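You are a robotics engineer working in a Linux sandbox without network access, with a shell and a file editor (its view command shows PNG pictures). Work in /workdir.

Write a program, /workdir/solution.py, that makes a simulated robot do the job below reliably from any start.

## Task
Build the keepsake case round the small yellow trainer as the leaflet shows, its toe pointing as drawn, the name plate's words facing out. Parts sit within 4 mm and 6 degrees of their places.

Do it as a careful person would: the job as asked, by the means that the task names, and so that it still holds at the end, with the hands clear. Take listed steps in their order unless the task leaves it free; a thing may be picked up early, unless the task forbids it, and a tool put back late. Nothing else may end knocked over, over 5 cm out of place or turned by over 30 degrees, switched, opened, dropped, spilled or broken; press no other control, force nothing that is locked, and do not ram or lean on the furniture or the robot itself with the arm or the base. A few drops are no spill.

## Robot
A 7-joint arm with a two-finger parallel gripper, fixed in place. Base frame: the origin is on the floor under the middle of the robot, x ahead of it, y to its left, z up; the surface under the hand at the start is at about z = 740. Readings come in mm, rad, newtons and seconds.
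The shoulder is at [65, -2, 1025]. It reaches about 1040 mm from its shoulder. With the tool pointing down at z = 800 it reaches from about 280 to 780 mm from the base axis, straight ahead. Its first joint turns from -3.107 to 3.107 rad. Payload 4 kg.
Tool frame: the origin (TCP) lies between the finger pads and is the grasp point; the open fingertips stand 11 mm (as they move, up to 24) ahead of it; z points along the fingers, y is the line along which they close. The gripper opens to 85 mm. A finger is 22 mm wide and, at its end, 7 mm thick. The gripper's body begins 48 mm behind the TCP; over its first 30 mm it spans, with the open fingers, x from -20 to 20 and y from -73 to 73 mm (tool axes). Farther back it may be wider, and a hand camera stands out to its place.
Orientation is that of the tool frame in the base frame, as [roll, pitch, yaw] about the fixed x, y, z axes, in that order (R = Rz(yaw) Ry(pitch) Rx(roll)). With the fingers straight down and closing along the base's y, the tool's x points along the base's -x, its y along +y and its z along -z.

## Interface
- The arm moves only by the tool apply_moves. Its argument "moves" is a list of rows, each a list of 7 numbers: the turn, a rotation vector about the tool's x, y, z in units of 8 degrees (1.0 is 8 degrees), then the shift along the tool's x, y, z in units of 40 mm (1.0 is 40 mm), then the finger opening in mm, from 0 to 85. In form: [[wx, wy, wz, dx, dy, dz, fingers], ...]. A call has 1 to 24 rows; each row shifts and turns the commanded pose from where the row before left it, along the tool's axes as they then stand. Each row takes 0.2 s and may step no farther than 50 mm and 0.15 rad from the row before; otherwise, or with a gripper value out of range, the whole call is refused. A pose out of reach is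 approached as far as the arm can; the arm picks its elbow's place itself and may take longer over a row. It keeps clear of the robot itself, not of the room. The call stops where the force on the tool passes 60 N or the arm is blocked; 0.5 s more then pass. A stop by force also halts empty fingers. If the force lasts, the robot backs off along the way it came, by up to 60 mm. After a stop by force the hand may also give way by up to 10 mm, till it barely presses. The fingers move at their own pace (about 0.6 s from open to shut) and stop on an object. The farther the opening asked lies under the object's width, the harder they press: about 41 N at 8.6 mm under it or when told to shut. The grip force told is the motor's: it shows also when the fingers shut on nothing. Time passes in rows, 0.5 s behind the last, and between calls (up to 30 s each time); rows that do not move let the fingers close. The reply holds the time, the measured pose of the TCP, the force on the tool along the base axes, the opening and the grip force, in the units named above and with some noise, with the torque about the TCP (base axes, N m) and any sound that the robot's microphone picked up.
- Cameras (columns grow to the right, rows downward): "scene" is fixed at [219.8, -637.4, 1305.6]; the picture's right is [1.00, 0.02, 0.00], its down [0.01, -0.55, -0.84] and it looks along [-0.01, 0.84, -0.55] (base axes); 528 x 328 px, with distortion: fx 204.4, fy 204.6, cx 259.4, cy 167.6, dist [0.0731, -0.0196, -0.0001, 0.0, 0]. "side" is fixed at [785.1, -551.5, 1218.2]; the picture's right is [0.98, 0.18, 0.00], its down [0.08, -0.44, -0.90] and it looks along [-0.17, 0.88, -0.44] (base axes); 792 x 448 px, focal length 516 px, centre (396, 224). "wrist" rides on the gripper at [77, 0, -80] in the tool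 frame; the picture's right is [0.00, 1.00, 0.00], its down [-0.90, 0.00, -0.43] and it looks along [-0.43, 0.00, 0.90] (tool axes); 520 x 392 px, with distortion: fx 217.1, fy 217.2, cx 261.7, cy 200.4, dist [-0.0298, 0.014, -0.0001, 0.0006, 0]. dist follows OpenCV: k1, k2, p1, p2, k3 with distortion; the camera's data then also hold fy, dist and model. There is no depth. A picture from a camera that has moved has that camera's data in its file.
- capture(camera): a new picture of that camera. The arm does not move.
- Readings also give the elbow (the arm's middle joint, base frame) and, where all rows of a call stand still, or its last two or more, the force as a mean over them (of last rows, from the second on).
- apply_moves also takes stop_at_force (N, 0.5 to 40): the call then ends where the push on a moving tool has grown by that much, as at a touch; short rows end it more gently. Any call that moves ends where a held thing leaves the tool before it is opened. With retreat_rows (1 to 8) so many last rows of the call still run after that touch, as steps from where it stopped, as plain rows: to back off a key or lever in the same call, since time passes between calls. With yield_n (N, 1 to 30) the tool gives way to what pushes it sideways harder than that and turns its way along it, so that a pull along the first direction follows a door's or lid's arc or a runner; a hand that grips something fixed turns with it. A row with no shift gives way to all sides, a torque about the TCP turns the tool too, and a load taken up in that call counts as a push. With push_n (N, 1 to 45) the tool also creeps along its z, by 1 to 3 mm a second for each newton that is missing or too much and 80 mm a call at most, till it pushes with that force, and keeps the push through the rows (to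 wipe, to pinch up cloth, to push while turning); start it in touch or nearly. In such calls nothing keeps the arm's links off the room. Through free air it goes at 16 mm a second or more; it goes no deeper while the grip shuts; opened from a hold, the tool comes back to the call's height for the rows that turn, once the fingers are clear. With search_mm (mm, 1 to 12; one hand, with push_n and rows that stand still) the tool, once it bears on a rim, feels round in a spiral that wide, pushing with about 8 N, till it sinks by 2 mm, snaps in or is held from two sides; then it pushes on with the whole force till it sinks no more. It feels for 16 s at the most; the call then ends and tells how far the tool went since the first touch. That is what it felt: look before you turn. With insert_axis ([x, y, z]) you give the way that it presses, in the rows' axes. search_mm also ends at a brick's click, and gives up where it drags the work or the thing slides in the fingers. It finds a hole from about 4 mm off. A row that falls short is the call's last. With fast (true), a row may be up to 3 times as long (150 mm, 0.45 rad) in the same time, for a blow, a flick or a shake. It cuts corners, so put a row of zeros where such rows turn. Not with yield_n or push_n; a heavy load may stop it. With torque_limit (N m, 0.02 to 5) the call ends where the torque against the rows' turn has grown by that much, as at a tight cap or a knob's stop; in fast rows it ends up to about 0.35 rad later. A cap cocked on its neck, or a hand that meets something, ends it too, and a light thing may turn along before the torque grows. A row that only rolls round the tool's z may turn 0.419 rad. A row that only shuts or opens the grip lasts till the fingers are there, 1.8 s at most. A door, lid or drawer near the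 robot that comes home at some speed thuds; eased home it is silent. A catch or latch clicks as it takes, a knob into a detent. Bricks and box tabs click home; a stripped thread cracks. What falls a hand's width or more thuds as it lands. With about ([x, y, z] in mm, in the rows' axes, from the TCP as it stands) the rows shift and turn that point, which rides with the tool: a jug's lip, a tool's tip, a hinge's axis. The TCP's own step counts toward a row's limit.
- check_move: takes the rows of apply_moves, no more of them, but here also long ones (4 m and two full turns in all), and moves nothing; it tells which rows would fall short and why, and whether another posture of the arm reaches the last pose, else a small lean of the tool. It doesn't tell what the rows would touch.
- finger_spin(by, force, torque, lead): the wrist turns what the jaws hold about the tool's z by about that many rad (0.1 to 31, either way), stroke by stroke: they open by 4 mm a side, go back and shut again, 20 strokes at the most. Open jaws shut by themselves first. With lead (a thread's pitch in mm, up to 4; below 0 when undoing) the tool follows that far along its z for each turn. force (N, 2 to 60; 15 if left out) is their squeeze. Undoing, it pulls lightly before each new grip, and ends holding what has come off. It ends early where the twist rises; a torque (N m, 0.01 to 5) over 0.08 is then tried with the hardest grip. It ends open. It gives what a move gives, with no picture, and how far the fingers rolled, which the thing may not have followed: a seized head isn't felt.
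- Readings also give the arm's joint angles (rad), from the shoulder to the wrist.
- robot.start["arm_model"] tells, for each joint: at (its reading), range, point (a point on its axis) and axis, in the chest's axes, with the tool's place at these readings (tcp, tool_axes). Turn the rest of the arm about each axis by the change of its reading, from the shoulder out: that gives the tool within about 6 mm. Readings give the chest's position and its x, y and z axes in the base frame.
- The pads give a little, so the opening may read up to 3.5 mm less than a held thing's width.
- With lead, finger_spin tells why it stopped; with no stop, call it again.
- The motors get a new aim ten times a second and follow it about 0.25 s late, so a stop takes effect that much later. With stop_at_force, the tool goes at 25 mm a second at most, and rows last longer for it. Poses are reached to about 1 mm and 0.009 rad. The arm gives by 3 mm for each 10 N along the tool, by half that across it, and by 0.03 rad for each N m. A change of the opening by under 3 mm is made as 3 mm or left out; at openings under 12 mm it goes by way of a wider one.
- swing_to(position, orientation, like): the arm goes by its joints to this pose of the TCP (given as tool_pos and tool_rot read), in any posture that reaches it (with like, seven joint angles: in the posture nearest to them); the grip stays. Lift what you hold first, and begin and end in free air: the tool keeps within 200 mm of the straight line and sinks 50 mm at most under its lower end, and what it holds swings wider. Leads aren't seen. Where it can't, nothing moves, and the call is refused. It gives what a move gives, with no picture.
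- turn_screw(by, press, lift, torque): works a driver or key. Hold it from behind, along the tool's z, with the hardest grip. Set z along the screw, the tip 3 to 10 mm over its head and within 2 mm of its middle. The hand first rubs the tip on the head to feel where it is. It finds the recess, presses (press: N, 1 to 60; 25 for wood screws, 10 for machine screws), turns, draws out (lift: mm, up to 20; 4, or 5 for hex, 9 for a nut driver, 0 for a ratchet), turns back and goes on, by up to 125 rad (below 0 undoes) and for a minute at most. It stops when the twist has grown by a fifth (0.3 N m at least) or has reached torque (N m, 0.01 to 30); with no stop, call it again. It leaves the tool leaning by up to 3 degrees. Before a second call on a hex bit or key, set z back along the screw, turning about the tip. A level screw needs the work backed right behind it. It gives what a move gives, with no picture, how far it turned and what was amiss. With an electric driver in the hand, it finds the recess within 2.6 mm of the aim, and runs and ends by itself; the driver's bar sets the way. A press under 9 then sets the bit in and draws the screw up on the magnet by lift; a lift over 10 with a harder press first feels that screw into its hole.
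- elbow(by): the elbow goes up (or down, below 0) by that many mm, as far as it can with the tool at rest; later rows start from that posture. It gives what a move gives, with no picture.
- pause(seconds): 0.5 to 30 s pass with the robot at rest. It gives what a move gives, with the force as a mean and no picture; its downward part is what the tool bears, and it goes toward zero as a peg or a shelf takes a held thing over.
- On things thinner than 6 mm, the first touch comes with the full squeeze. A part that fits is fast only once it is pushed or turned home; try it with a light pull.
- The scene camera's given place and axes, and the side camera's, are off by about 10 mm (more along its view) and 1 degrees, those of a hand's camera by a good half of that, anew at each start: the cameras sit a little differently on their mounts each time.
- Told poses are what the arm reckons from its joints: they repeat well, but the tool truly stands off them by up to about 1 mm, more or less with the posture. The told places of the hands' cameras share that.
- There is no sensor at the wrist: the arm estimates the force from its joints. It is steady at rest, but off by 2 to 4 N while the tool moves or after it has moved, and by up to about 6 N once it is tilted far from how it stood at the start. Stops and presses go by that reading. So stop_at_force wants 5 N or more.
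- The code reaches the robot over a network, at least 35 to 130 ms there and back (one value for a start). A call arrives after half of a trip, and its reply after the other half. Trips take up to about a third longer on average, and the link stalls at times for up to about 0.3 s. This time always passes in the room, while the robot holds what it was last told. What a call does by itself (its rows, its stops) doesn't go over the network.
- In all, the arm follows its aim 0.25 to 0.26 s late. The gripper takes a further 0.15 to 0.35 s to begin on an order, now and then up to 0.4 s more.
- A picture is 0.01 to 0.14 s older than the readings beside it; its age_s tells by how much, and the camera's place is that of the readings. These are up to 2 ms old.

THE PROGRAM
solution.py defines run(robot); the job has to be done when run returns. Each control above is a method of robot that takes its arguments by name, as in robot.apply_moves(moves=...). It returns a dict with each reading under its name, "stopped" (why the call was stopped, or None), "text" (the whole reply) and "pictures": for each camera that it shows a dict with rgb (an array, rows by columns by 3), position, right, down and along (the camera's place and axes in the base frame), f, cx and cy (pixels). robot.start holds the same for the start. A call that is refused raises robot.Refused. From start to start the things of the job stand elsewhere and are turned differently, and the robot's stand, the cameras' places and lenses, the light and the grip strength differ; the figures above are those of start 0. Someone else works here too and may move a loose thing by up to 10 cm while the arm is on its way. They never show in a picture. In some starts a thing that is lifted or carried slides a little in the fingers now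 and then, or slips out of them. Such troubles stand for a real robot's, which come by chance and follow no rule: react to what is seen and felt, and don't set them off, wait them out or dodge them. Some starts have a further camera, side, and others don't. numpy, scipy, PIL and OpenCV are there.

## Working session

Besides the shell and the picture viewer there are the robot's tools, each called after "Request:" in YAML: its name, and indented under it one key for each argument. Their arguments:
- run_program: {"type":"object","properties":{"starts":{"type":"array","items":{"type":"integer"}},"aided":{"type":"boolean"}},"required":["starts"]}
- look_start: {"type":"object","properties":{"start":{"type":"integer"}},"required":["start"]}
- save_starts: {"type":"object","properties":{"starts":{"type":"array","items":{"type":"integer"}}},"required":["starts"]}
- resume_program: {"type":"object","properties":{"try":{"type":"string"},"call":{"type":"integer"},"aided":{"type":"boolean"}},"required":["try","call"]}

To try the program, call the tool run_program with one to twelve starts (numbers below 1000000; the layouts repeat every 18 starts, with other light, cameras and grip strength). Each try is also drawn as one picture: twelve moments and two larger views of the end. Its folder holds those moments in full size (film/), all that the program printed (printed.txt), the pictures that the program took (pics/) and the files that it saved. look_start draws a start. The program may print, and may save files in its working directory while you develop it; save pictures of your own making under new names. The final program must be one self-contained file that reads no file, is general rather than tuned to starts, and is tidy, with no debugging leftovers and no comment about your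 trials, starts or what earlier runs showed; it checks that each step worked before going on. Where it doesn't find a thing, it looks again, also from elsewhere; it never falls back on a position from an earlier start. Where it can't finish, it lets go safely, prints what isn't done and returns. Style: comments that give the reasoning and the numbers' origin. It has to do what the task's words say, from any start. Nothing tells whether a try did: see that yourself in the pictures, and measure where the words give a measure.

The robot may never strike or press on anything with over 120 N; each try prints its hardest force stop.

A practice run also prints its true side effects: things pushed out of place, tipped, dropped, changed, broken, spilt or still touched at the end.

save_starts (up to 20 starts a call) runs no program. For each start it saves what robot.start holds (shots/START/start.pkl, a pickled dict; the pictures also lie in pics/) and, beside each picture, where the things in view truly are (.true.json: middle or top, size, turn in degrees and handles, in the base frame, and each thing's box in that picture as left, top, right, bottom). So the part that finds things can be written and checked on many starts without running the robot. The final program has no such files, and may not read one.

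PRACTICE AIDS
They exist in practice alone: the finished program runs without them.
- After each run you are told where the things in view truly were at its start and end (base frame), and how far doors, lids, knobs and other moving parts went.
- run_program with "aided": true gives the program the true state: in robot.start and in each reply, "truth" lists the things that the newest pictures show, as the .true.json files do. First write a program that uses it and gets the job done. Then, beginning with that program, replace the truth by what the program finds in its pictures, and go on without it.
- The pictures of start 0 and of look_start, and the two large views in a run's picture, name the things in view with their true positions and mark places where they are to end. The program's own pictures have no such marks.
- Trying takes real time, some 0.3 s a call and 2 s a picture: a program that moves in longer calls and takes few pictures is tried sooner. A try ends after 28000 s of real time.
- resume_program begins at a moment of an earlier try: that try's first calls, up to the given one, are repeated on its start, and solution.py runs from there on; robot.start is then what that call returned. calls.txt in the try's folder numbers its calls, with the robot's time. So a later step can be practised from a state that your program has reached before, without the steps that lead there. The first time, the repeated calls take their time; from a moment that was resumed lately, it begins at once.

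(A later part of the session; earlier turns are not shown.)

View /workdir/runs/012_start1/film.png

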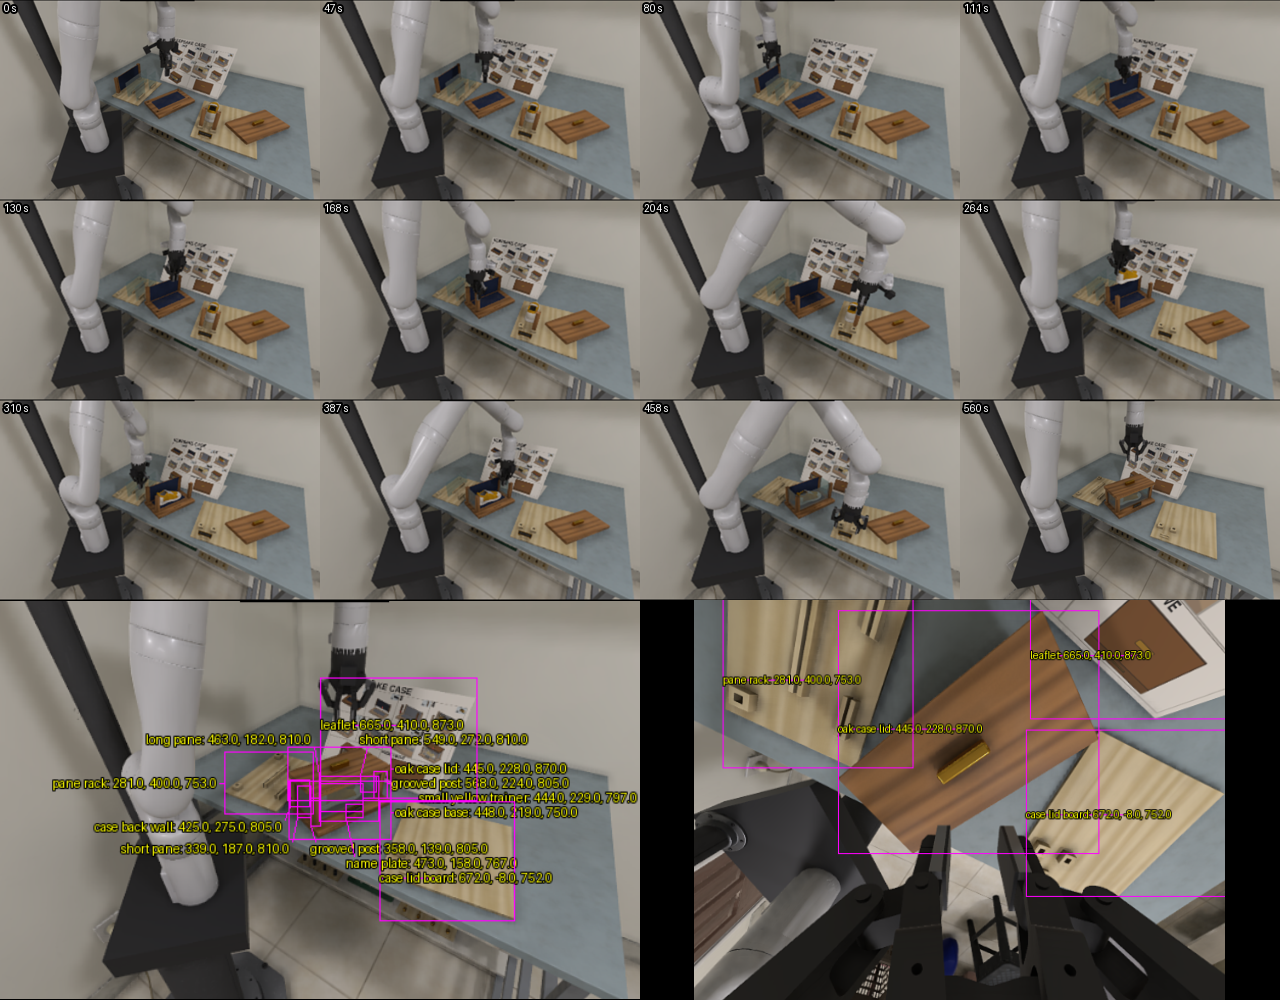

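Request:
run_program:
  starts: [0,2,3,4,5,6,7,8,9,10,11,12]
  aided: true

```text
start 0: the program ran to its end; ended at 300 s after 155 calls; force stops 0; side effects: none; picture: runs/013_start0/film.png
truly, at the start (base frame, mm): oak case base middle [534.0, 333.0, 750.0], turned -147.0 degrees; case back wall middle [300.0, 584.0, 809.0], turned 48.0 degrees; grooved post middle [664.0, 127.0, 809.0], turned -46.0 degrees; grooved post middle [706.0, 84.0, 809.0], turned -46.0 degrees; small yellow trainer middle [780.0, 195.0, 785.0], turned 44.0 degrees; short pane middle [356.0, 440.0, 799.0], turned 48.0 degrees; short pane middle [449.0, 544.0, 799.0], turned 48.0 degrees; long pane middle [350.0, 539.0, 799.0], turned 48.0 degrees; name plate middle [647.0, 69.0, 764.0], turned -46.0 degrees; oak case lid middle [804.0, 0.0, 766.0], turned -135.0 degrees; pane rack middle [352.0, 538.0, 753.0], turned -42.0 degrees
truly, at the end (base frame, mm): oak case base middle [533.0, 333.0, 750.0], turned -149.0 degrees; case back wall middle [564.0, 281.0, 804.0], turned -149.0 degrees; grooved post middle [610.0, 425.0, 804.0], turned -149.0 degrees; grooved post middle [416.0, 309.0, 804.0], turned -59.0 degrees; small yellow trainer middle [539.0, 324.0, 797.0], turned -149.0 degrees; short pane middle [356.0, 440.0, 799.0], turned 48.0 degrees; short pane middle [449.0, 544.0, 799.0], turned 48.0 degrees; long pane middle [350.0, 539.0, 799.0], turned 48.0 degrees; name plate middle [647.0, 69.0, 764.0], turned -46.0 degrees; oak case lid middle [804.0, -1.0, 766.0], turned -135.0 degrees; pane rack middle [352.0, 538.0, 753.0], turned -42.0 degrees
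  0.2  0.   0.  -0.1] ±[0.2 0.1 0.4 0.  0.  0.2] TRUE-EST[-0.6 -1.5 -0.5 yaw 0.4 tilt 0]}
 242.1 v23 plan: trainer 2.7 [ -74.95    2.24   67.62  119.41 -118.14    3.13]
 253.3 v24 before the grip: trainer {sup 0.85/0.67 n200 d [ 0.2 -0.   0.3  0.   0.   0.3] ±[0.1 0.1 0.2 0.  0.  0.1] TRUE-EST[-0.8 -1.5 -0.8 yaw 0.1 tilt 0]} {sup 0.89/0.82 n94 d [ 0.3  0.1 -0.2  0.   0.   0. ] ±[0.2 0.1 0.3 0.  0.  0.2] TRUE-EST[-1.1 -1.6 -0.6 yaw 0.0 tilt 0]}
 259.6 v25 gripped: trainer [ 0.09 -0.   -0.54  0.    0.24  0.  ] {sup 0.57/0.38 n91 d [-4.   0.2  5.4 -0.4  1.5  0.2] ±[0.3 0.2 0.4 0.1 0.2 0.2] TRUE-EST[0.4 -2.9 6.6 yaw 0.1 tilt 1]} believed TRUE-EST[-0.6 -0.1 0.3 yaw 0.0 tilt 1]
 279.5 v26 in hand: trainer {sup 0.63/0.38 n91 d [-3.7  0.6  5.7 -0.2  1.5  0.1] ±[0.3 0.2 0.4 0.2 0.2 0.2] TRUE-EST[2.6 -1.4 6.6 yaw -0.0 tilt 1]} believed TRUE-EST[1.2 1.1 0.3 yaw 0.1 tilt 1]
 279.5 v26 case: base {sup 1.00/1.00 n86 d [0.1 0.5 0.1 0.  0.  0.1] ±[0.1 0.1 0.2 0.  0.  0.1] TRUE-EST[0.6 0.5 -0.6 yaw -0.2 tilt 0]}
 283.6 v26 entry: trainer (0, 0) 0.2 [-2.  -1.   3.6]
 283.6 v26 home: trainer 0.2 [-2.  -1.   3.6]
   TRUTH NEW small yellow trainer [539.0, 324.0, 797.0] -149.0 0 was [538.0, 324.0, 810.0] -149.0
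 290.5 v27 case: base {sup 0.91/0.86 n128 d [-0.  -0.4 -0.2  0.   0.  -0.1] ±[0.1 0.1 0.2 0.  0.  0.1] TRUE-EST[0.7 0.9 -0.3 yaw -0.0 tilt 0]}
 290.5 v27 placed: trainer {sup 0.84/0.78 n105 d [-0.4  0.8  0.1  0.   0.   0.1] ±[0.2 0.1 0.3 0.  0.  0.2] TRUE-EST[0.6 0.4 -0.6 yaw -0.1 tilt 0]} [-0.4   0.83  0.14  0.    0.    0.1 ]
 293.6 v28 located: left pane {sup 0.70/0.38 n74 d [-0.1  0.4  0.1 -2.2  0.  -0.1] ±[0.3 0.2 0.3 0.1 0.  0.1] TRUE-EST[0.2 -1.6 -0.5 yaw -0.2 tilt 2]}
left pane: no grip on the left pane is both within reach and clear
 295.7 v29 located: left pane {sup 0.69/0.34 n74 d [-0.   0.   0.1 -0.   0.  -0. ] ±[0.2 0.2 0.3 0.1 0.  0.1] TRUE-EST[0.2 -1.6 -0.6 yaw -0.2 tilt 2]}
left pane: no grip on the left pane is both within reach and clear
 297.7 v30 located: left pane {sup 0.68/0.31 n74 d [-0.1 -0.   0.1 -0.   0.  -0. ] ±[0.2 0.2 0.3 0.1 0.  0.1] TRUE-EST[0.2 -1.6 -0.7 yaw -0.2 tilt 2]}
left pane: no grip on the left pane is both within reach and clear
 299.8 v31 located: left pane {sup 0.70/0.38 n74 d [ 0.2 -0.4  0.1 -0.1  0.  -0. ] ±[0.2 0.2 0.3 0.1 0.  0.1] TRUE-EST[0.1 -1.3 -0.8 yaw -0.2 tilt 2]}
left pane: no grip on the left pane is both within reach and clear
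Not finished: no grip on the left pane is both within reach and clear.
cpu 26

start 2: the program ran to its end; ended at 534 s after 320 calls; force stops 0; side effects: kc post0 is still touched; picture: runs/013_start2/film.png
truly, at the start (base frame, mm): oak case base middle [589.0, 336.0, 750.0], turned 56.0 degrees; case back wall middle [369.0, 552.0, 809.0], turned 41.0 degrees; grooved post middle [669.0, 122.0, 809.0], turned -46.0 degrees; grooved post middle [710.0, 78.0, 809.0], turned -46.0 degrees; small yellow trainer middle [784.0, 189.0, 785.0], turned 44.0 degrees; short pane middle [405.0, 402.0, 799.0], turned 41.0 degrees; short pane middle [512.0, 493.0, 799.0], turned 41.0 degrees; long pane middle [413.0, 501.0, 799.0], turned 41.0 degrees; name plate middle [651.0, 64.0, 764.0], turned -46.0 degrees; oak case lid middle [915.0, 26.0, 767.0], turned 82.0 degrees; pane rack middle [414.0, 499.0, 753.0], turned -49.0 degrees
truly, at the end (base frame, mm): oak case base middle [588.0, 331.0, 750.0], turned 56.0 degrees; case back wall middle [538.0, 366.0, 804.0], turned 56.0 degrees; grooved post middle [556.0, 218.0, 827.0], turned 56.0 degrees; grooved post middle [710.0, 78.0, 809.0], turned -46.0 degrees; small yellow trainer middle [784.0, 189.0, 785.0], turned 44.0 degrees; short pane middle [405.0, 402.0, 799.0], turned 41.0 degrees; short pane middle [512.0, 493.0, 799.0], turned 41.0 degrees; long pane middle [413.0, 501.0, 799.0], turned 41.0 degrees; name plate middle [651.0, 64.0, 764.0], turned -46.0 degrees; oak case lid middle [915.0, 26.0, 767.0], turned 82.0 degrees; case lid board middle [795.0, 97.0, 752.0], turned -46.0 degrees; pane rack middle [414.0, 499.0, 753.0], turned -49.0 degrees; leaflet middle [766.0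, 529.0, 873.0], turned -45.0 degrees
t post [2.6 0. ] 14.8 [-0.3 -0.7  1.2]
   [apply_moves] 500.1 stopped=stopped in row 6: the force on the tool changed by as much as was asked; the commanded pose now lies on the row's line, as far along as the tool got sound=None F=[0.2, -1.8, 2.3] gap=18.0
 500.1 v19 entry: left post [2.1  1.53] 16.3 [ 0.2 -1.8  2.3]
   [apply_moves] 503.9 stopped=stopped in row 6: the force on the tool changed by as much as was asked; the commanded pose now lies on the row's line, as far along as the tool got sound=None F=[0.2, -2.0, 2.2] gap=18.0
 503.9 v19 entry: left post [0.8  2.47] 16.6 [ 0.2 -2.   2.2]
   [apply_moves] 507.5 stopped=stopped in row 6: the force on the tool changed by as much as was asked; the commanded pose now lies on the row's line, as far along as the tool got sound=None F=[-1.0, -0.8, 2.4] gap=18.0
 507.5 v19 entry: left post [-0.8   2.47] 16.6 [-1.  -0.8  2.4]
   [apply_moves] 511.0 stopped=stopped in row 5: the force on the tool changed by as much as was asked; the commanded pose now lies on the row's line, as far along as the tool got sound=None F=[-0.4, 0.2, 3.4] gap=18.0
 511.0 v19 entry: left post [-2.1   1.53] 16.6 [-0.4  0.2  3.4]
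   [apply_moves] 514.8 stopped=stopped in row 6: the force on the tool changed by as much as was asked; the commanded pose now lies on the row's line, as far along as the tool got sound=None F=[-0.1, -0.6, 2.8] gap=18.0
 514.8 v19 entry: left post [-2.6  0. ] 16.6 [-0.1 -0.6  2.8]
   [apply_moves] 518.5 stopped=stopped in row 6: the force on the tool changed by as much as was asked; the commanded pose now lies on the row's line, as far along as the tool got sound=None F=[0.6, -0.3, 2.5] gap=18.0
 518.5 v19 entry: left post [-2.1  -1.53] 16.3 [ 0.6 -0.3  2.5]
   [apply_moves] 522.2 stopped=stopped in row 6: the force on the tool changed by as much as was asked; the commanded pose now lies on the row's line, as far along as the tool got sound=None F=[-0.1, 1.3, 0.6] gap=18.0
 522.2 v19 entry: left post [-0.8  -2.47] 16.5 [-0.1  1.3  0.6]
 526.3 v19 entry: left post [ 0.8  -2.47] 5.9 [1.8 2.3 3.3]
 527.9 v19 home: left post 3.6 [-1.6  1.  12.1]
   [apply_moves] 532.8 stopped=stopped in row 6: the force on the tool changed by as much as was asked; the commanded pose now lies on the row's line, as far along as the tool got sound=None F=[-0.7, -0.2, -0.9] gap=18.0
 532.8 v19 entry: left post [ 2.1  -1.53] 14.3 [-0.7 -0.2 -0.9]
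left post: the left post does not go in
Not finished: the left post does not go in.
cpu 27

start 3: the program ran to its end; ended at 315 s after 148 calls; force stops 0; side effects: none; picture: runs/013_start3/film.png
truly, at the start (base frame, mm): oak case base middle [609.0, 335.0, 750.0], turned -133.0 degrees; case back wall middle [354.0, 511.0, 809.0], turned 58.0 degrees; grooved post middle [687.0, 67.0, 809.0], turned -36.0 degrees; grooved post middle [736.0, 32.0, 809.0], turned -36.0 degrees; small yellow trainer middle [789.0, 154.0, 785.0], turned 54.0 degrees; short pane middle [435.0, 379.0, 799.0], turned 58.0 degrees; short pane middle [509.0, 498.0, 799.0], turned 58.0 degrees; long pane middle [412.0, 475.0, 799.0], turned 58.0 degrees; name plate middle [680.0, 7.0, 764.0], turned -36.0 degrees; oak case lid middle [915.0, 2.0, 767.0], turned -156.0 degrees; pane rack middle [414.0, 474.0, 753.0], turned -32.0 degrees
truly, at the end (base frame, mm): oak case base middle [609.0, 336.0, 750.0], turned -128.0 degrees; case back wall middle [657.0, 299.0, 804.0], turned -128.0 degrees; grooved post middle [647.0, 449.0, 804.0], turned -128.0 degrees; grooved post middle [509.0, 271.0, 804.0], turned -38.0 degrees; small yellow trainer middle [789.0, 154.0, 785.0], turned 54.0 degrees; short pane middle [435.0, 379.0, 799.0], turned 58.0 degrees; short pane middle [509.0, 498.0, 799.0], turned 58.0 degrees; long pane middle [412.0, 475.0, 799.0], turned 58.0 degrees; name plate middle [680.0, 7.0, 764.0], turned -36.0 degrees; oak case lid middle [915.0, 2.0, 767.0], turned -156.0 degrees; case lid board middle [816.0, 67.0, 752.0], turned -36.0 degrees; leaflet middle [873.0, 459.0, 873.0], turned -50.0 degrees
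0]}
 235.1 v22 placed: right post {sup 0.99/0.95 n154 d [-0.6 -0.1  0.2  0.   0.   0.3] ±[0.2 0.3 0.4 0.  0.  0.5] TRUE-EST[0.4 1.7 -0.7 yaw -0.5 tilt 0]} [-0.6  -0.13  0.21  0.    0.    0.34]
 243.5 v23 located: trainer {sup 0.87/0.86 n102 d [-0.2 -0.7  0.2  0.   0.  -0. ] ±[0.2 0.1 0.4 0.  0.  0.2] TRUE-EST[1.0 -1.1 -0.8 yaw -0.0 tilt 0]}
 243.5 v23 plan: trainer 4.7 [ -74.95    2.24   67.62  119.41 -118.14    3.13]
 254.7 v24 before the grip: trainer {sup 0.82/0.17 n203 d [ 0.   0.1  0.6  0.   0.  -0. ] ±[0.1 0.1 0.2 0.  0.  0.1] TRUE-EST[0.9 -1.2 -1.3 yaw 0.0 tilt 0]} {sup 0.79/0.79 n101 d [ 0.2  0.1 -0.1  0.   0.   0. ] ±[0.2 0.1 0.3 0.  0.  0.2] TRUE-EST[0.7 -1.2 -1.2 yaw -0.0 tilt 0]}
trainer: the trainer is no longer where it was seen
 263.8 v25 located: trainer {sup 0.88/0.87 n100 d [-0.1 -0.   0.2  0.   0.   0.2] ±[0.2 0.1 0.4 0.  0.  0.2] TRUE-EST[1.1 -1.1 -0.9 yaw -0.3 tilt 0]}
 263.8 v25 plan: trainer 4.7 [ -74.95    2.24   67.62  119.41 -118.14    3.13]
 274.9 v26 before the grip: trainer {sup 0.83/0.18 n201 d [ 0.2 -0.  -0.   0.   0.  -0.2] ±[0.1 0.1 0.2 0.  0.  0.1] TRUE-EST[0.9 -1.1 -0.9 yaw -0.0 tilt 0]} {sup 0.83/0.83 n101 d [ 0.4  0.  -0.4  0.   0.   0. ] ±[0.2 0.1 0.3 0.  0.  0.2] TRUE-EST[0.5 -1.1 -0.5 yaw -0.1 tilt 0]}
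trainer: the trainer is no longer where it was seen
 283.9 v27 located: trainer {sup 0.88/0.88 n102 d [-0.1  0.1  0.1  0.   0.  -0.3] ±[0.2 0.1 0.4 0.  0.  0.2] TRUE-EST[1.2 -1.2 -1.0 yaw 0.1 tilt 0]}
 283.9 v27 plan: trainer 4.7 [ -74.95    2.24   67.62  119.41 -118.14    3.13]
 295.1 v28 before the grip: trainer {sup 0.85/0.31 n203 d [0.  0.  0.4 0.  0.  0. ] ±[0.1 0.1 0.2 0.  0.  0.1] TRUE-EST[1.1 -1.2 -1.5 yaw 0.0 tilt 0]} {sup 0.81/0.81 n101 d [ 0.1 -0.  -0.   0.   0.   0.1] ±[0.2 0.1 0.3 0.  0.  0.2] TRUE-EST[1.0 -1.2 -1.5 yaw -0.0 tilt 0]}
trainer: the trainer is no longer where it was seen
 304.1 v29 located: trainer {sup 0.87/0.87 n102 d [0.1 0.1 0.1 0.  0.  0.2] ±[0.2 0.1 0.4 0.  0.  0.3] TRUE-EST[1.1 -1.3 -1.2 yaw -0.1 tilt 0]}
 304.1 v29 plan: trainer 4.7 [ -74.95    2.24   67.62  119.41 -118.14    3.13]
 315.2 v30 before the grip: trainer {sup 0.82/0.00 n202 d [ 0.2 -0.  -0.3  0.   0.  -0.1] ±[0.1 0.1 0.2 0.  0.  0.1] TRUE-EST[0.9 -1.3 -0.9 yaw -0.1 tilt 0]} {sup 0.74/0.74 n101 d [ 0.2  0.  -0.2  0.   0.  -0. ] ±[0.2 0.1 0.3 0.  0.  0.2] TRUE-EST[0.7 -1.3 -0.7 yaw -0.1 tilt 0]}
trainer: the trainer is no longer where it was seen
Not finished: the trainer is no longer where it was seen.
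cpu 25

start 4: the program ran to its end; ended at 393 s after 193 calls; force stops 0; side effects: none; picture: runs/013_start4/film.png
truly, at the start (base frame, mm): oak case base middle [568.0, 385.0, 750.0], turned 44.0 degrees; case back wall middle [358.0, 606.0, 809.0], turned 42.0 degrees; grooved post middle [643.0, 194.0, 809.0], turned -38.0 degrees; grooved post middle [690.0, 158.0, 809.0], turned -38.0 degrees; small yellow trainer middle [747.0, 278.0, 785.0], turned 52.0 degrees; short pane middle [399.0, 457.0, 799.0], turned 42.0 degrees; short pane middle [503.0, 551.0, 799.0], turned 42.0 degrees; long pane middle [404.0, 556.0, 799.0], turned 42.0 degrees; name plate middle [634.0, 134.0, 764.0], turned -38.0 degrees; oak case lid middle [822.0, 73.0, 765.0], turned -138.0 degrees
truly, at the end (base frame, mm): oak case base middle [557.0, 376.0, 750.0], turned 54.0 degrees; case back wall middle [508.0, 412.0, 804.0], turned 54.0 degrees; grooved post middle [522.0, 262.0, 804.0], turned 54.0 degrees; grooved post middle [655.0, 444.0, 804.0], turned 144.0 degrees; small yellow trainer middle [547.0, 383.0, 797.0], turned 55.0 degrees; short pane middle [482.0, 291.0, 810.0], turned -36.0 degrees; short pane middle [503.0, 551.0, 799.0], turned 42.0 degrees; long pane middle [404.0, 556.0, 799.0], turned 42.0 degrees; name plate middle [634.0, 134.0, 764.0], turned -38.0 degrees; oak case lid middle [822.0, 73.0, 765.0], turned -138.0 degrees; pane rack middle [405.0, 555.0, 753.0], turned -48.0 degrees; leaflet middle [758.0, 636.0, 873.0], turned -43.0 degrees
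aw -0.1 tilt 2]} {sup 0.81/0.58 n104 d [ 0.  -0.4  0.1 -0.2  0.   0.1] ±[0.2 0.2 0.3 0.1 0.  0.1] TRUE-EST[0.0 0.5 0.1 yaw -0.2 tilt 2]}
 332.8 v30 gripped: left pane [-0.03  0.   -0.11 -0.   -0.   -0.  ] {sup 0.79/0.73 n67 d [ 1.2  0.2 -0.4  0.2  1.   0.2] ±[0.5 0.1 1.6 0.1 0.3 0.1] TRUE-EST[-1.5 0.6 -0.3 yaw 0.2 tilt 0]} believed TRUE-EST[0.1 0.4 0.1 yaw 0.0 tilt 0]
 343.9 v31 in hand: left pane {sup 0.77/0.76 n65 d [ 2.3  0.   0.2 -0.   1.2  0. ] ±[0.9 0.1 1.6 0.1 0.7 0.1] TRUE-EST[-2.8 0.3 0.0 yaw -0.1 tilt 0]} believed TRUE-EST[0.0 0.2 -0.2 yaw -0.2 tilt 0]
 343.9 v31 case: base {sup 0.95/0.93 n138 d [ 0.  -0.1 -0.1  0.   0.   0.1] ±[0.1 0.1 0.2 0.  0.  0.1] TRUE-EST[0.2 -0.1 -0.4 yaw -0.0 tilt 0]}
 348.7 v31 entry: left pane (0, 0) 95.3 [-1.  -0.7 -0.7]
 355.0 v31 home: left pane 0.0 [ 0.  -0.7  2.6]
   TRUTH NEW short pane [482.0, 291.0, 810.0] -36.0 0 was [482.0, 291.0, 924.0] -36.0
 362.5 v32 case: base {sup 0.94/0.91 n127 d [-0.2  0.4 -0.1  0.   0.  -0.2] ±[0.1 0.1 0.2 0.  0.  0.1] TRUE-EST[0.5 -0.4 -0.4 yaw 0.2 tilt 0]}
 362.5 v32 placed: left pane {sup 0.48/0.48 n48 d [-0.  -0.1 -0.   0.4  0.  -0.1] ±[2.  0.3 0.3 0.2 0.  0.3] TRUE-EST[0.6 1.0 0.0 yaw 0.3 tilt 0]} [-0.   -0.72 -0.02  0.37 -0.   -0.13]
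 370.2 v33 located: right pane {sup 0.87/0.67 n76 d [ 0.  -2.7 -0.  -3.7  0.   0.1] ±[0.2 0.2 0.3 0.1 0.  0.1] TRUE-EST[0.0 1.4 0.4 yaw -0.2 tilt 2]}
right pane: no grip on the right pane is both within reach and clear
 372.4 v34 located: right pane {sup 0.75/0.22 n76 d [ 0.3  1.5  0.   1.1  0.  -0.1] ±[0.2 0.2 0.3 0.1 0.  0.2] TRUE-EST[-0.3 0.8 0.4 yaw -0.1 tilt 2]}
 385.2 v36 found again: rack {sup 1.00/1.00 n121 d [ 0.   0.  -0.1  0.   0.  -0. ] ±[0.1 0.1 0.2 0.  0.  0.1] TRUE-EST[0.3 0.9 -0.0 yaw -0.0 tilt 0]}
 388.7 v37 located: right pane {sup 1.00/1.00 n70 d [ 0.2 -5.2  0.  -2.9  0.  -0. ] ±[0.2 0.2 0.3 0.2 0.  0.1] TRUE-EST[0.2 4.3 0.9 yaw -0.0 tilt 2]}
right pane: no grip on the right pane is both within reach and clear
 390.8 v38 located: right pane {sup 0.99/0.97 n72 d [ 0.1 -0.4  0.  -0.3  0.  -0. ] ±[0.2 0.2 0.3 0.1 0.  0.1] TRUE-EST[0.1 4.5 0.9 yaw -0.0 tilt 2]}
right pane: no grip on the right pane is both within reach and clear
 393.0 v39 located: right pane {sup 1.00/1.00 n73 d [ 0.  -0.1  0.  -0.   0.  -0. ] ±[0.2 0.2 0.3 0.1 0.  0.1] TRUE-EST[0.0 4.6 0.9 yaw -0.0 tilt 2]}
right pane: no grip on the right pane is both within reach and clear
Not finished: no grip on the right pane is both within reach and clear.
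cpu 27

start 5: the program ran to its end; ended at 595 s after 315 calls; force stops 0; side effects: none; picture: runs/013_start5/film.png
truly, at the start (base frame, mm): oak case base middle [474.0, 343.0, 750.0], turned 147.0 degrees; case back wall middle [258.0, 625.0, 809.0], turned 50.0 degrees; grooved post middle [608.0, 188.0, 809.0], turned -42.0 degrees; grooved post middle [652.0, 148.0, 809.0], turned -42.0 degrees; small yellow trainer middle [718.0, 263.0, 785.0], turned 48.0 degrees; short pane middle [318.0, 482.0, 799.0], turned 50.0 degrees; short pane middle [408.0, 589.0, 799.0], turned 50.0 degrees; long pane middle [310.0, 581.0, 799.0], turned 50.0 degrees; name plate middle [594.0, 129.0, 764.0], turned -42.0 degrees; oak case lid middle [806.0, 49.0, 767.0], turned -100.0 degrees; case lid board middle [736.0, 173.0, 752.0], turned -42.0 degrees
truly, at the end (base frame, mm): oak case base middle [474.0, 343.0, 750.0], turned 147.0 degrees; case back wall middle [442.0, 292.0, 804.0], turned 147.0 degrees; grooved post middle [591.0, 316.0, 804.0], turned 149.0 degrees; grooved post middle [400.0, 438.0, 804.0], turned -123.0 degrees; small yellow trainer middle [469.0, 336.0, 797.0], turned 147.0 degrees; short pane middle [564.0, 273.0, 810.0], turned 57.0 degrees; short pane middle [373.0, 395.0, 810.0], turned 58.0 degrees; long pane middle [495.0, 376.0, 810.0], turned -33.0 degrees; name plate middle [510.0, 399.0, 767.0], turned 147.0 degrees; oak case lid middle [469.0, 335.0, 870.0], turned -33.0 degrees; pane rack middle [311.0, 579.0, 753.0], turned -40.0 degrees; case lid board middle [736.0, 173.0, 752.0], turned -42.0 degrees; leaflet middle [707.0, 617.0, 873.0], turned -41.0 degrees
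: lid 3.3 [   0.      2.23    0.13  116.4  -116.4    20.53]
 535.2 v52 before the grip: lid {sup 0.72/0.32 n249 d [ 0.1  0.2  0.5 -0.5  0.5 -0.2] ±[0.1 0.1 0.1 0.1 0.1 0.1] TRUE-EST[-0.2 0.1 -0.2 yaw 0.0 tilt 4]} {sup 0.68/0.36 n118 d [ 0.  0. -0. -0.  0.  0.] ±[0.1 0.1 0.1 0.1 0.1 0.1] TRUE-EST[-0.2 0.1 -0.1 yaw 0.0 tilt 4]}
lid: the lid is no longer where it was seen
 540.9 v53 located: lid {sup 0.80/0.54 n133 d [ 0.  -0.  -0.1 -0.1 -0.   0.1] ±[0.1 0.1 0.2 0.2 0.2 0.1] TRUE-EST[0.0 0.4 0.4 yaw -0.2 tilt 4]}
 540.9 v53 plan: lid 3.3 [   0.      2.23    0.13  116.4  -116.4    20.53]
 549.5 v54 before the grip: lid {sup 0.76/0.32 n249 d [-0.   0.1  0.4 -0.4  0.4 -0.1] ±[0.1 0.1 0.1 0.1 0.1 0.1] TRUE-EST[-0.1 0.2 -0.1 yaw -0.1 tilt 4]} {sup 0.71/0.36 n118 d [ 0.   0.1  0.  -0.1  0.1 -0. ] ±[0.1 0.1 0.1 0.1 0.1 0.1] TRUE-EST[-0.2 0.1 -0.1 yaw -0.1 tilt 4]}
lid: the lid is no longer where it was seen
 555.3 v55 located: lid {sup 0.83/0.58 n132 d [ 0.2  0.3 -0.  -0.2  0.   0.2] ±[0.1 0.1 0.2 0.2 0.2 0.1] TRUE-EST[-0.2 0.1 0.4 yaw -0.4 tilt 4]}
 555.3 v55 plan: lid 3.3 [   0.      2.23    0.13  116.4  -116.4    20.53]
 563.7 v56 before the grip: lid {sup 0.76/0.46 n250 d [-0.   0.1  0.4 -0.2  0.5 -0.3] ±[0.1 0.1 0.1 0.1 0.1 0.1] TRUE-EST[-0.4 -0.1 0.0 yaw -0.1 tilt 4]} {sup 0.69/0.29 n118 d [-0.1  0.  -0.  -0.  -0.  -0. ] ±[0.1 0.1 0.1 0.1 0.1 0.1] TRUE-EST[-0.2 -0.1 0.0 yaw -0.1 tilt 4]}
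 569.5 v57 gripped: lid [ 0.28  0.    1.53 -0.    0.05  0.  ] {sup 0.73/0.62 n88 d [ 0.   0.  -0.1 -0.1  0.1  0.1] ±[0.1 0.3 0.1 0.1 0.1 0.1] TRUE-EST[0.3 0.0 -0.1 yaw 0.0 tilt 4]} believed TRUE-EST[0.2 0.0 -0.0 yaw -0.1 tilt 4]
 580.7 v58 in hand: lid {sup 0.75/0.67 n88 d [ 0.1  0.1 -0.  -0.   0.1 -0. ] ±[0.1 0.3 0.1 0.1 0.1 0.1] TRUE-EST[0.1 0.8 -0.0 yaw -0.2 tilt 0]} believed TRUE-EST[0.0 0.6 0.1 yaw -0.2 tilt 0]
 580.7 v58 case: base {sup 0.00/0.00 n0 d [0. 0. 0. 0. 0. 0.] ±[1.5 1.5 0.4 0.  0.  0.5] TRUE-EST[0.3 0.9 -0.5 yaw -0.4 tilt 0]}
 585.4 v58 entry: lid (0, 0) 3.1 [ 1.2 -0.6 -3.7]
 586.8 v58 home: lid 0.1 [ 1.3 -0.6  0.3]
   TRUTH NEW oak case lid [469.0, 335.0, 870.0] -33.0 0 was [469.0, 334.0, 892.0] -33.0
 594.4 v59 case: base {sup 0.94/0.94 n17 d [-0.  -0.4  0.   0.   0.  -0.1] ±[1.5 0.2 0.4 0.  0.  0.1] TRUE-EST[0.3 1.3 -0.5 yaw -0.2 tilt 0]}
 594.4 v59 placed: lid {sup 0.68/0.43 n132 d [ 0.8  0.1  0.2  0.2  0.8 -0.1] ±[0.1 0.1 0.1 0.1 0.1 0.1] TRUE-EST[-0.9 0.1 -0.2 yaw -0.2 tilt 0]} [ 1.35 -0.07  0.16  0.24  0.82 -0.07]
The case is built.
cpu 29

start 6: the program ran to its end; ended at 424 s after 201 calls; force stops 0; side effects: none; picture: runs/013_start6/film.png
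truly, at the start (base frame, mm): oak case base middle [563.0, 262.0, 750.0], turned 55.0 degrees; case back wall middle [317.0, 520.0, 809.0], turned 45.0 degrees; grooved post middle [632.0, 79.0, 809.0], turned -45.0 degrees; grooved post middle [674.0, 37.0, 809.0], turned -45.0 degrees; small yellow trainer middle [745.0, 149.0, 785.0], turned 45.0 degrees; short pane middle [367.0, 373.0, 799.0], turned 45.0 degrees; short pane middle [465.0, 473.0, 799.0], turned 45.0 degrees; long pane middle [366.0, 472.0, 799.0], turned 45.0 degrees; name plate middle [615.0, 20.0, 764.0], turned -45.0 degrees; oak case lid middle [837.0, -66.0, 765.0], turned 18.0 degrees
truly, at the end (base frame, mm): oak case base middle [563.0, 262.0, 750.0], turned 55.0 degrees; case back wall middle [514.0, 297.0, 804.0], turned 55.0 degrees; grooved post middle [530.0, 147.0, 804.0], turned 55.0 degrees; grooved post middle [661.0, 332.0, 804.0], turned 144.0 degrees; small yellow trainer middle [745.0, 149.0, 785.0], turned 45.0 degrees; short pane middle [367.0, 373.0, 799.0], turned 45.0 degrees; short pane middle [465.0, 473.0, 799.0], turned 45.0 degrees; long pane middle [366.0, 472.0, 799.0], turned 45.0 degrees; name plate middle [615.0, 20.0, 764.0], turned -45.0 degrees; oak case lid middle [837.0, -66.0, 765.0], turned 18.0 degrees; case lid board middle [759.0, 58.0, 752.0], turned -45.0 degrees; leaflet middle [715.0, 533.0, 873.0], turned -49.0 degrees
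n216 d [ 0.2 -0.2 -0.3  0.   0.   0.5] ±[0.1 0.1 0.2 0.  0.  0.1] TRUE-EST[-1.0 -0.2 -0.9 yaw -0.1 tilt 0]} {sup 0.88/0.83 n99 d [ 0.4 -0.  -0.3  0.   0.   0. ] ±[0.2 0.1 0.2 0.  0.  0.2] TRUE-EST[-1.4 -0.2 -0.6 yaw -0.1 tilt 0]}
trainer: the trainer is no longer where it was seen
 322.3 v34 located: trainer {sup 0.75/0.31 n117 d [-0.2 -0.   0.1  0.   0.  -0.2] ±[0.1 0.1 0.3 0.  0.  0.2] TRUE-EST[-0.6 -0.5 -1.2 yaw 0.7 tilt 0]}
 336.6 v36 found again: trainer {sup 0.88/0.86 n205 d [-0.   0.   0.3  0.   0.   0. ] ±[0.2 0.1 0.4 0.  0.  0.2] TRUE-EST[-0.5 -0.4 -1.0 yaw -0.5 tilt 0]}
 340.6 v37 located: trainer {sup 0.74/0.31 n117 d [ 0.2 -0.1  0.1  0.   0.  -1.2] ±[0.1 0.1 0.3 0.  0.  0.2] TRUE-EST[-0.7 -0.3 -1.2 yaw 0.7 tilt 0]}
 354.9 v39 found again: trainer {sup 0.87/0.86 n204 d [-0.   0.   0.3  0.   0.   0. ] ±[0.2 0.1 0.4 0.  0.  0.2] TRUE-EST[-0.3 -0.2 -1.2 yaw -0.8 tilt 0]}
 358.9 v40 located: trainer {sup 0.73/0.31 n116 d [ 0.5  0.2  0.1  0.   0.  -1.2] ±[0.1 0.1 0.3 0.  0.  0.2] TRUE-EST[-0.8 -0.3 -1.3 yaw 0.4 tilt 0]}
 373.2 v42 found again: trainer {sup 0.89/0.87 n205 d [-0.   0.   0.2  0.   0.   0. ] ±[0.2 0.1 0.4 0.  0.  0.2] TRUE-EST[-0.8 -0.3 -0.9 yaw -0.6 tilt 0]}
trainer: the trainer is not where the kit keeps it
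 377.2 v43 located: trainer {sup 0.74/0.31 n117 d [ 0.1  0.2  0.1  0.   0.  -1. ] ±[0.1 0.1 0.3 0.  0.  0.2] TRUE-EST[-0.9 -0.6 -1.0 yaw 0.4 tilt 0]}
 391.6 v45 found again: trainer {sup 0.89/0.87 n204 d [-0.   0.   0.2  0.   0.   0. ] ±[0.2 0.1 0.4 0.  0.  0.2] TRUE-EST[-0.3 -0.5 -1.0 yaw -0.5 tilt 0]}
 395.6 v46 located: trainer {sup 0.74/0.25 n117 d [ 0.4 -0.1  0.   0.   0.  -1. ] ±[0.1 0.1 0.3 0.  0.  0.2] TRUE-EST[-0.6 -0.4 -1.1 yaw 0.5 tilt 0]}
 409.9 v48 found again: trainer {sup 0.91/0.89 n203 d [-0.   0.   0.2  0.   0.   0.1] ±[0.2 0.1 0.4 0.  0.  0.2] TRUE-EST[-0.7 -0.2 -1.0 yaw -0.5 tilt 0]}
 413.9 v49 located: trainer {sup 0.75/0.38 n116 d [-0.1  0.4  0.1  0.   0.  -1.2] ±[0.1 0.1 0.3 0.  0.  0.2] TRUE-EST[-0.6 -0.7 -1.0 yaw 0.7 tilt 0]}
 413.9 v49 plan: trainer 1.2 [ -74.93   -0.     67.82  123.66 -123.66   -7.56]
 424.3 v50 before the grip: trainer {sup 0.75/0.29 n216 d [ 0.3 -0.3 -0.4  0.   0.   0.7] ±[0.1 0.1 0.2 0.  0.  0.1] TRUE-EST[-0.9 -0.3 -0.6 yaw -0.0 tilt 0]} {sup 0.89/0.86 n99 d [ 0.3 -0.1 -0.2  0.   0.   0.1] ±[0.2 0.1 0.2 0.  0.  0.2] TRUE-EST[-1.2 -0.2 -0.4 yaw -0.1 tilt 0]}
trainer: the trainer is no longer where it was seen
Not finished: the trainer is no longer where it was seen.
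cpu 33

start 7: the program ran to its end; ended at 488 s after 231 calls; force stops 0; side effects: none; picture: runs/013_start7/film.png
truly, at the start (base frame, mm): oak case base middle [597.0, 330.0, 750.0], turned -135.0 degrees; case back wall middle [353.0, 561.0, 809.0], turned 44.0 degrees; grooved post middle [650.0, 114.0, 809.0], turned -49.0 degrees; grooved post middle [690.0, 69.0, 809.0], turned -49.0 degrees; small yellow trainer middle [769.0, 176.0, 785.0], turned 41.0 degrees; short pane middle [398.0, 413.0, 799.0], turned 44.0 degrees; short pane middle [499.0, 510.0, 799.0], turned 44.0 degrees; long pane middle [400.0, 512.0, 799.0], turned 44.0 degrees; name plate middle [630.0, 57.0, 764.0], turned -49.0 degrees; oak case lid middle [817.0, 36.0, 767.0], turned 41.0 degrees
truly, at the end (base frame, mm): oak case base middle [590.0, 327.0, 750.0], turned -133.0 degrees; case back wall middle [635.0, 286.0, 804.0], turned -133.0 degrees; grooved post middle [638.0, 437.0, 804.0], turned -132.0 degrees; grooved post middle [485.0, 270.0, 804.0], turned -43.0 degrees; small yellow trainer middle [598.0, 320.0, 797.0], turned -132.0 degrees; short pane middle [398.0, 413.0, 799.0], turned 44.0 degrees; short pane middle [499.0, 510.0, 799.0], turned 44.0 degrees; long pane middle [400.0, 512.0, 799.0], turned 44.0 degrees; name plate middle [630.0, 57.0, 764.0], turned -49.0 degrees; oak case lid middle [817.0, 36.0, 767.0], turned 41.0 degrees; pane rack middle [402.0, 511.0, 753.0], turned -46.0 degrees
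 rack {sup 1.00/1.00 n125 d [-0. -0.  0.  0.  0.  0.] ±[0.1 0.1 0.2 0.  0.  0.1] TRUE-EST[0.6 -0.1 -0.6 yaw 0.1 tilt 0]}
 368.4 v35 located: left pane {sup 0.68/0.38 n74 d [-0.6  0.2  0.1 -2.3  0.  -0.2] ±[0.2 0.2 0.3 0.2 0.  0.2] TRUE-EST[0.3 -0.1 -0.1 yaw 0.3 tilt 2]}
left pane: no grip on the left pane is both within reach and clear
 370.4 v36 located: left pane {sup 0.66/0.34 n74 d [-0.1 -0.3  0.1 -0.3  0.   0.1] ±[0.2 0.2 0.3 0.1 0.  0.2] TRUE-EST[0.4 -0.1 -0.2 yaw 0.1 tilt 2]}
left pane: no grip on the left pane is both within reach and clear
 372.6 v37 located: left pane {sup 0.62/0.19 n74 d [ 1.2 -0.  -0.1  0.   0.  -0.1] ±[0.2 0.3 0.3 0.2 0.  0.2] TRUE-EST[-0.9 -0.0 -0.1 yaw 0.2 tilt 2]}
 387.8 v39 found again: rack {sup 1.00/1.00 n126 d [-0. -0. -0.  0.  0.  0.] ±[0.1 0.1 0.2 0.  0.  0.1] TRUE-EST[0.8 -0.1 -0.5 yaw 0.1 tilt 0]}
 392.5 v40 located: left pane {sup 0.61/0.16 n74 d [ 0.4 -0.2  0.1  0.   0.   0.1] ±[0.2 0.3 0.3 0.2 0.  0.2] TRUE-EST[0.2 0.2 -0.1 yaw 0.1 tilt 2]}
 407.8 v42 found again: rack {sup 1.00/1.00 n126 d [-0. -0.  0.  0.  0. -0.] ±[0.1 0.1 0.2 0.  0.  0.1] TRUE-EST[0.3 -0.2 -0.5 yaw 0.1 tilt 0]}
 412.4 v43 located: left pane {sup 0.65/0.25 n74 d [ 0.3 -0.2  0.1  0.   0.  -0. ] ±[0.2 0.2 0.3 0.1 0.  0.2] TRUE-EST[-0.2 0.1 -0.2 yaw 0.2 tilt 2]}
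 427.7 v45 found again: rack {sup 1.00/1.00 n126 d [-0. -0. -0.  0.  0. -0.] ±[0.1 0.1 0.2 0.  0.  0.1] TRUE-EST[0.4 0.0 -0.4 yaw 0.1 tilt 0]}
left pane: the left pane is not where the kit keeps it
 432.5 v46 located: left pane {sup 0.59/0.19 n74 d [-0.1 -0.   0.   0.1  0.   0.1] ±[0.2 0.3 0.3 0.2 0.  0.2] TRUE-EST[0.3 0.2 -0.1 yaw 0.0 tilt 2]}
 447.8 v48 found again: rack {sup 0.99/0.98 n126 d [ 0. -0. -0.  0.  0. -0.] ±[0.1 0.1 0.2 0.  0.  0.1] TRUE-EST[0.6 0.0 -0.5 yaw 0.1 tilt 0]}
 452.6 v49 located: left pane {sup 0.65/0.25 n74 d [0.4 0.  0.1 0.1 0.  0.2] ±[0.3 0.3 0.3 0.2 0.  0.2] TRUE-EST[-0.1 0.1 -0.2 yaw 0.0 tilt 2]}
 467.8 v51 found again: rack {sup 1.00/1.00 n125 d [ 0.  0. -0.  0.  0. -0.] ±[0.1 0.1 0.2 0.  0.  0.1] TRUE-EST[0.7 0.1 -0.5 yaw 0.1 tilt 0]}
 472.6 v52 located: left pane {sup 0.61/0.25 n74 d [-0.2  0.3  0.   0.2  0.   0.3] ±[0.3 0.2 0.3 0.2 0.  0.2] TRUE-EST[0.8 -0.1 -0.1 yaw -0.1 tilt 2]}
 487.9 v54 found again: rack {sup 1.00/1.00 n126 d [ 0. -0. -0.  0.  0. -0.] ±[0.1 0.1 0.2 0.  0.  0.1] TRUE-EST[0.5 0.1 -0.4 yaw 0.1 tilt 0]}
left pane: the left pane is not where the kit keeps it
Not finished: the left pane is not where the kit keeps it.
cpu 32

start 8: the program ran to its end; ended at 188 s after 96 calls; force stops 0; side effects: none; picture: runs/013_start8/film.png
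truly, at the start (base frame, mm): oak case base middle [607.0, 282.0, 750.0], turned 70.0 degrees; case back wall middle [360.0, 518.0, 809.0], turned 56.0 degrees; grooved post middle [705.0, 70.0, 809.0], turned -46.0 degrees; grooved post middle [747.0, 27.0, 809.0], turned -46.0 degrees; small yellow trainer middle [820.0, 138.0, 785.0], turned 44.0 degrees; short pane middle [434.0, 383.0, 799.0], turned 56.0 degrees; short pane middle [513.0, 498.0, 799.0], turned 56.0 degrees; long pane middle [416.0, 480.0, 799.0], turned 56.0 degrees; name plate middle [688.0, 12.0, 764.0], turned -46.0 degrees; oak case lid middle [952.0, -16.0, 767.0], turned -62.0 degrees
truly, at the end (base frame, mm): oak case base middle [596.0, 277.0, 750.0], turned 74.0 degrees; case back wall middle [537.0, 293.0, 804.0], turned 74.0 degrees; grooved post middle [602.0, 157.0, 804.0], turned 74.0 degrees; grooved post middle [747.0, 27.0, 809.0], turned -46.0 degrees; small yellow trainer middle [820.0, 138.0, 785.0], turned 44.0 degrees; short pane middle [434.0, 383.0, 799.0], turned 56.0 degrees; short pane middle [513.0, 498.0, 799.0], turned 56.0 degrees; long pane middle [416.0, 480.0, 799.0], turned 56.0 degrees; name plate middle [688.0, 12.0, 764.0], turned -46.0 degrees; oak case lid middle [952.0, -16.0, 767.0], turned -62.0 degrees; case lid board middle [832.0, 47.0, 752.0], turned -46.0 degrees
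.   0.   0.2] ±[0.1 0.1 0.4 0.  0.  0.6] TRUE-EST[0.5 0.0 -0.7 yaw -0.4 tilt 0]}
 125.9 v13 plan: left post 1.2 [  0.     0.    -9.58 180.     0.     0.  ]
 135.0 v14 before the grip: left post {sup 0.93/0.83 n170 d [-0.1  0.1  0.8  0.   0.  -0.2] ±[0.1 0.1 0.2 0.  0.  0.4] TRUE-EST[0.5 -0.0 -1.5 yaw -0.2 tilt 0]} {sup 0.92/0.75 n106 d [-0.1 -0.   0.   0.   0.  -0.1] ±[0.3 0.1 0.4 0.  0.  0.6] TRUE-EST[0.6 -0.0 -1.5 yaw -0.1 tilt 0]}
 140.9 v15 gripped: left post [-0.02 -0.    0.23 -0.    0.23  0.  ] {sup 0.83/0.60 n84 d [ 0.1  0.2  0.3  0.3 -0.1 -0. ] ±[0.5 0.1 0.6 0.1 0.3 0.3] TRUE-EST[0.5 0.4 -0.2 yaw -0.3 tilt 0]} believed TRUE-EST[0.5 0.4 -0.5 yaw -0.3 tilt 0]
 158.2 v16 in hand: left post {sup 0.95/0.70 n83 d [ 0.   0.2  0.4  0.2  0.3 -0. ] ±[0.5 0.1 0.5 0.1 0.3 0.3] TRUE-EST[-0.2 0.3 -0.6 yaw 0.0 tilt 0]} believed TRUE-EST[0.0 0.2 -1.0 yaw 0.1 tilt 0]
 158.2 v16 case: base {sup 0.99/0.98 n95 d [-0.  -0.4 -0.   0.   0.  -0. ] ±[0.1 0.1 0.2 0.  0.  0.1] TRUE-EST[-0.1 -0.1 -0.5 yaw 0.1 tilt 0]}
 162.7 v16 entry: left post (0, 0) 6.2 [ 1.  -1.   1.7]
 164.4 v16 home: left post 1.2 [-0.6 -0.8  5. ]
   TRUTH NEW grooved post [602.0, 157.0, 804.0] 74.0 0 was [602.0, 158.0, 829.0] 74.0
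 175.4 v17 case: base {sup 0.98/0.96 n153 d [-0.2  0.3 -0.2  0.   0.   0.1] ±[0.1 0.1 0.2 0.  0.  0.1] TRUE-EST[0.1 -0.5 -0.3 yaw -0.1 tilt 0]}
 175.4 v17 placed: left post {sup 0.97/0.85 n157 d [-0.6 -0.2  0.2  0.   0.  -0.1] ±[0.3 0.  0.4 0.  0.  0.3] TRUE-EST[-0.0 0.4 -0.7 yaw 0.0 tilt 0]} [-0.57 -0.22  0.19  0.    0.   -0.08]
 181.9 v18 located: right post {sup 0.85/0.77 n65 d [-0.3 -0.3  0.1  0.   0.  -0.3] ±[0.1 0.1 0.4 0.  0.  0.7] TRUE-EST[0.4 0.0 -0.7 yaw 0.1 tilt 0]}
right post: no grip on the right post is both within reach and clear
 183.8 v19 located: right post {sup 0.82/0.77 n67 d [ 0.1 -0.1  0.   0.   0.   0.5] ±[0.1 0.1 0.4 0.  0.  0.6] TRUE-EST[0.3 0.1 -0.7 yaw -0.4 tilt 0]}
right post: no grip on the right post is both within reach and clear
 185.8 v20 located: right post {sup 0.89/0.85 n63 d [-0.1  0.   0.2  0.   0.   0.1] ±[0.1 0.1 0.4 0.  0.  0.6] TRUE-EST[0.4 0.1 -0.9 yaw -0.4 tilt 0]}
right post: no grip on the right post is both within reach and clear
 187.8 v21 located: right post {sup 0.80/0.75 n66 d [0.1 0.  0.2 0.  0.  0. ] ±[0.1 0.1 0.4 0.  0.  0.6] TRUE-EST[0.3 0.1 -1.0 yaw -0.4 tilt 0]}
right post: no grip on the right post is both within reach and clear
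Not finished: no grip on the right post is both within reach and clear.
cpu 24

start 9: the program ran to its end; ended at 680 s after 335 calls; force stops 0; side effects: none; picture: runs/013_start9/film.png
truly, at the start (base frame, mm): oak case base middle [434.0, 272.0, 750.0], turned -132.0 degrees; case back wall middle [231.0, 480.0, 809.0], turned 42.0 degrees; grooved post middle [539.0, 14.0, 809.0], turned -38.0 degrees; grooved post middle [586.0, -22.0, 809.0], turned -38.0 degrees; small yellow trainer middle [643.0, 98.0, 785.0], turned 52.0 degrees; short pane middle [271.0, 331.0, 799.0], turned 42.0 degrees; short pane middle [375.0, 424.0, 799.0], turned 42.0 degrees; long pane middle [276.0, 430.0, 799.0], turned 42.0 degrees; name plate middle [530.0, -46.0, 764.0], turned -38.0 degrees; oak case lid middle [777.0, -58.0, 767.0], turned -33.0 degrees; case lid board middle [668.0, 10.0, 752.0], turned -38.0 degrees; leaflet middle [701.0, 394.0, 873.0], turned -44.0 degrees
truly, at the end (base frame, mm): oak case base middle [434.0, 272.0, 750.0], turned -132.0 degrees; case back wall middle [479.0, 232.0, 804.0], turned -132.0 degrees; grooved post middle [481.0, 383.0, 804.0], turned -132.0 degrees; grooved post middle [330.0, 215.0, 805.0], turned -42.0 degrees; small yellow trainer middle [441.0, 266.0, 797.0], turned -133.0 degrees; short pane middle [518.0, 349.0, 810.0], turned -42.0 degrees; short pane middle [366.0, 182.0, 810.0], turned -42.0 degrees; long pane middle [406.0, 299.0, 810.0], turned 48.0 degrees; name plate middle [385.0, 316.0, 767.0], turned -132.0 degrees; oak case lid middle [442.0, 267.0, 870.0], turned 48.0 degrees; leaflet middle [701.0, 394.0, 873.0], turned -44.0 degrees; pane rack middle [277.0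, 428.0, 753.0], turned -48.0 degrees; case lid board middle [668.0, 10.0, 752.0], turned -38.0 degrees
4/0.72 n239 d [ 0.1 -0.4 -0.1 -0.   0.   0.1] ±[0.1 0.1 0.2 0.1 0.1 0.1] TRUE-EST[-2.6 0.3 0.3 yaw -0.2 tilt 0]} {sup 0.78/0.75 n116 d [-0.1 -0.5  0.9 -0.8 -0.1 -0.2] ±[0.1 0.1 0.4 0.2 0.2 0.1] TRUE-EST[-2.5 0.6 -0.5 yaw 0.0 tilt 0]}
 612.2 v57 gripped: lid [0.38 0.   0.19 0.   0.23 0.  ] {sup 0.75/0.50 n57 d [-0.6 -0.1 -0.6 -0.1 -1.7  0.2] ±[0.2 0.1 0.2 0.1 0.2 0.1] TRUE-EST[-3.7 0.5 -0.1 yaw 0.0 tilt 0]} believed TRUE-EST[-2.6 0.4 0.3 yaw -0.2 tilt 0]
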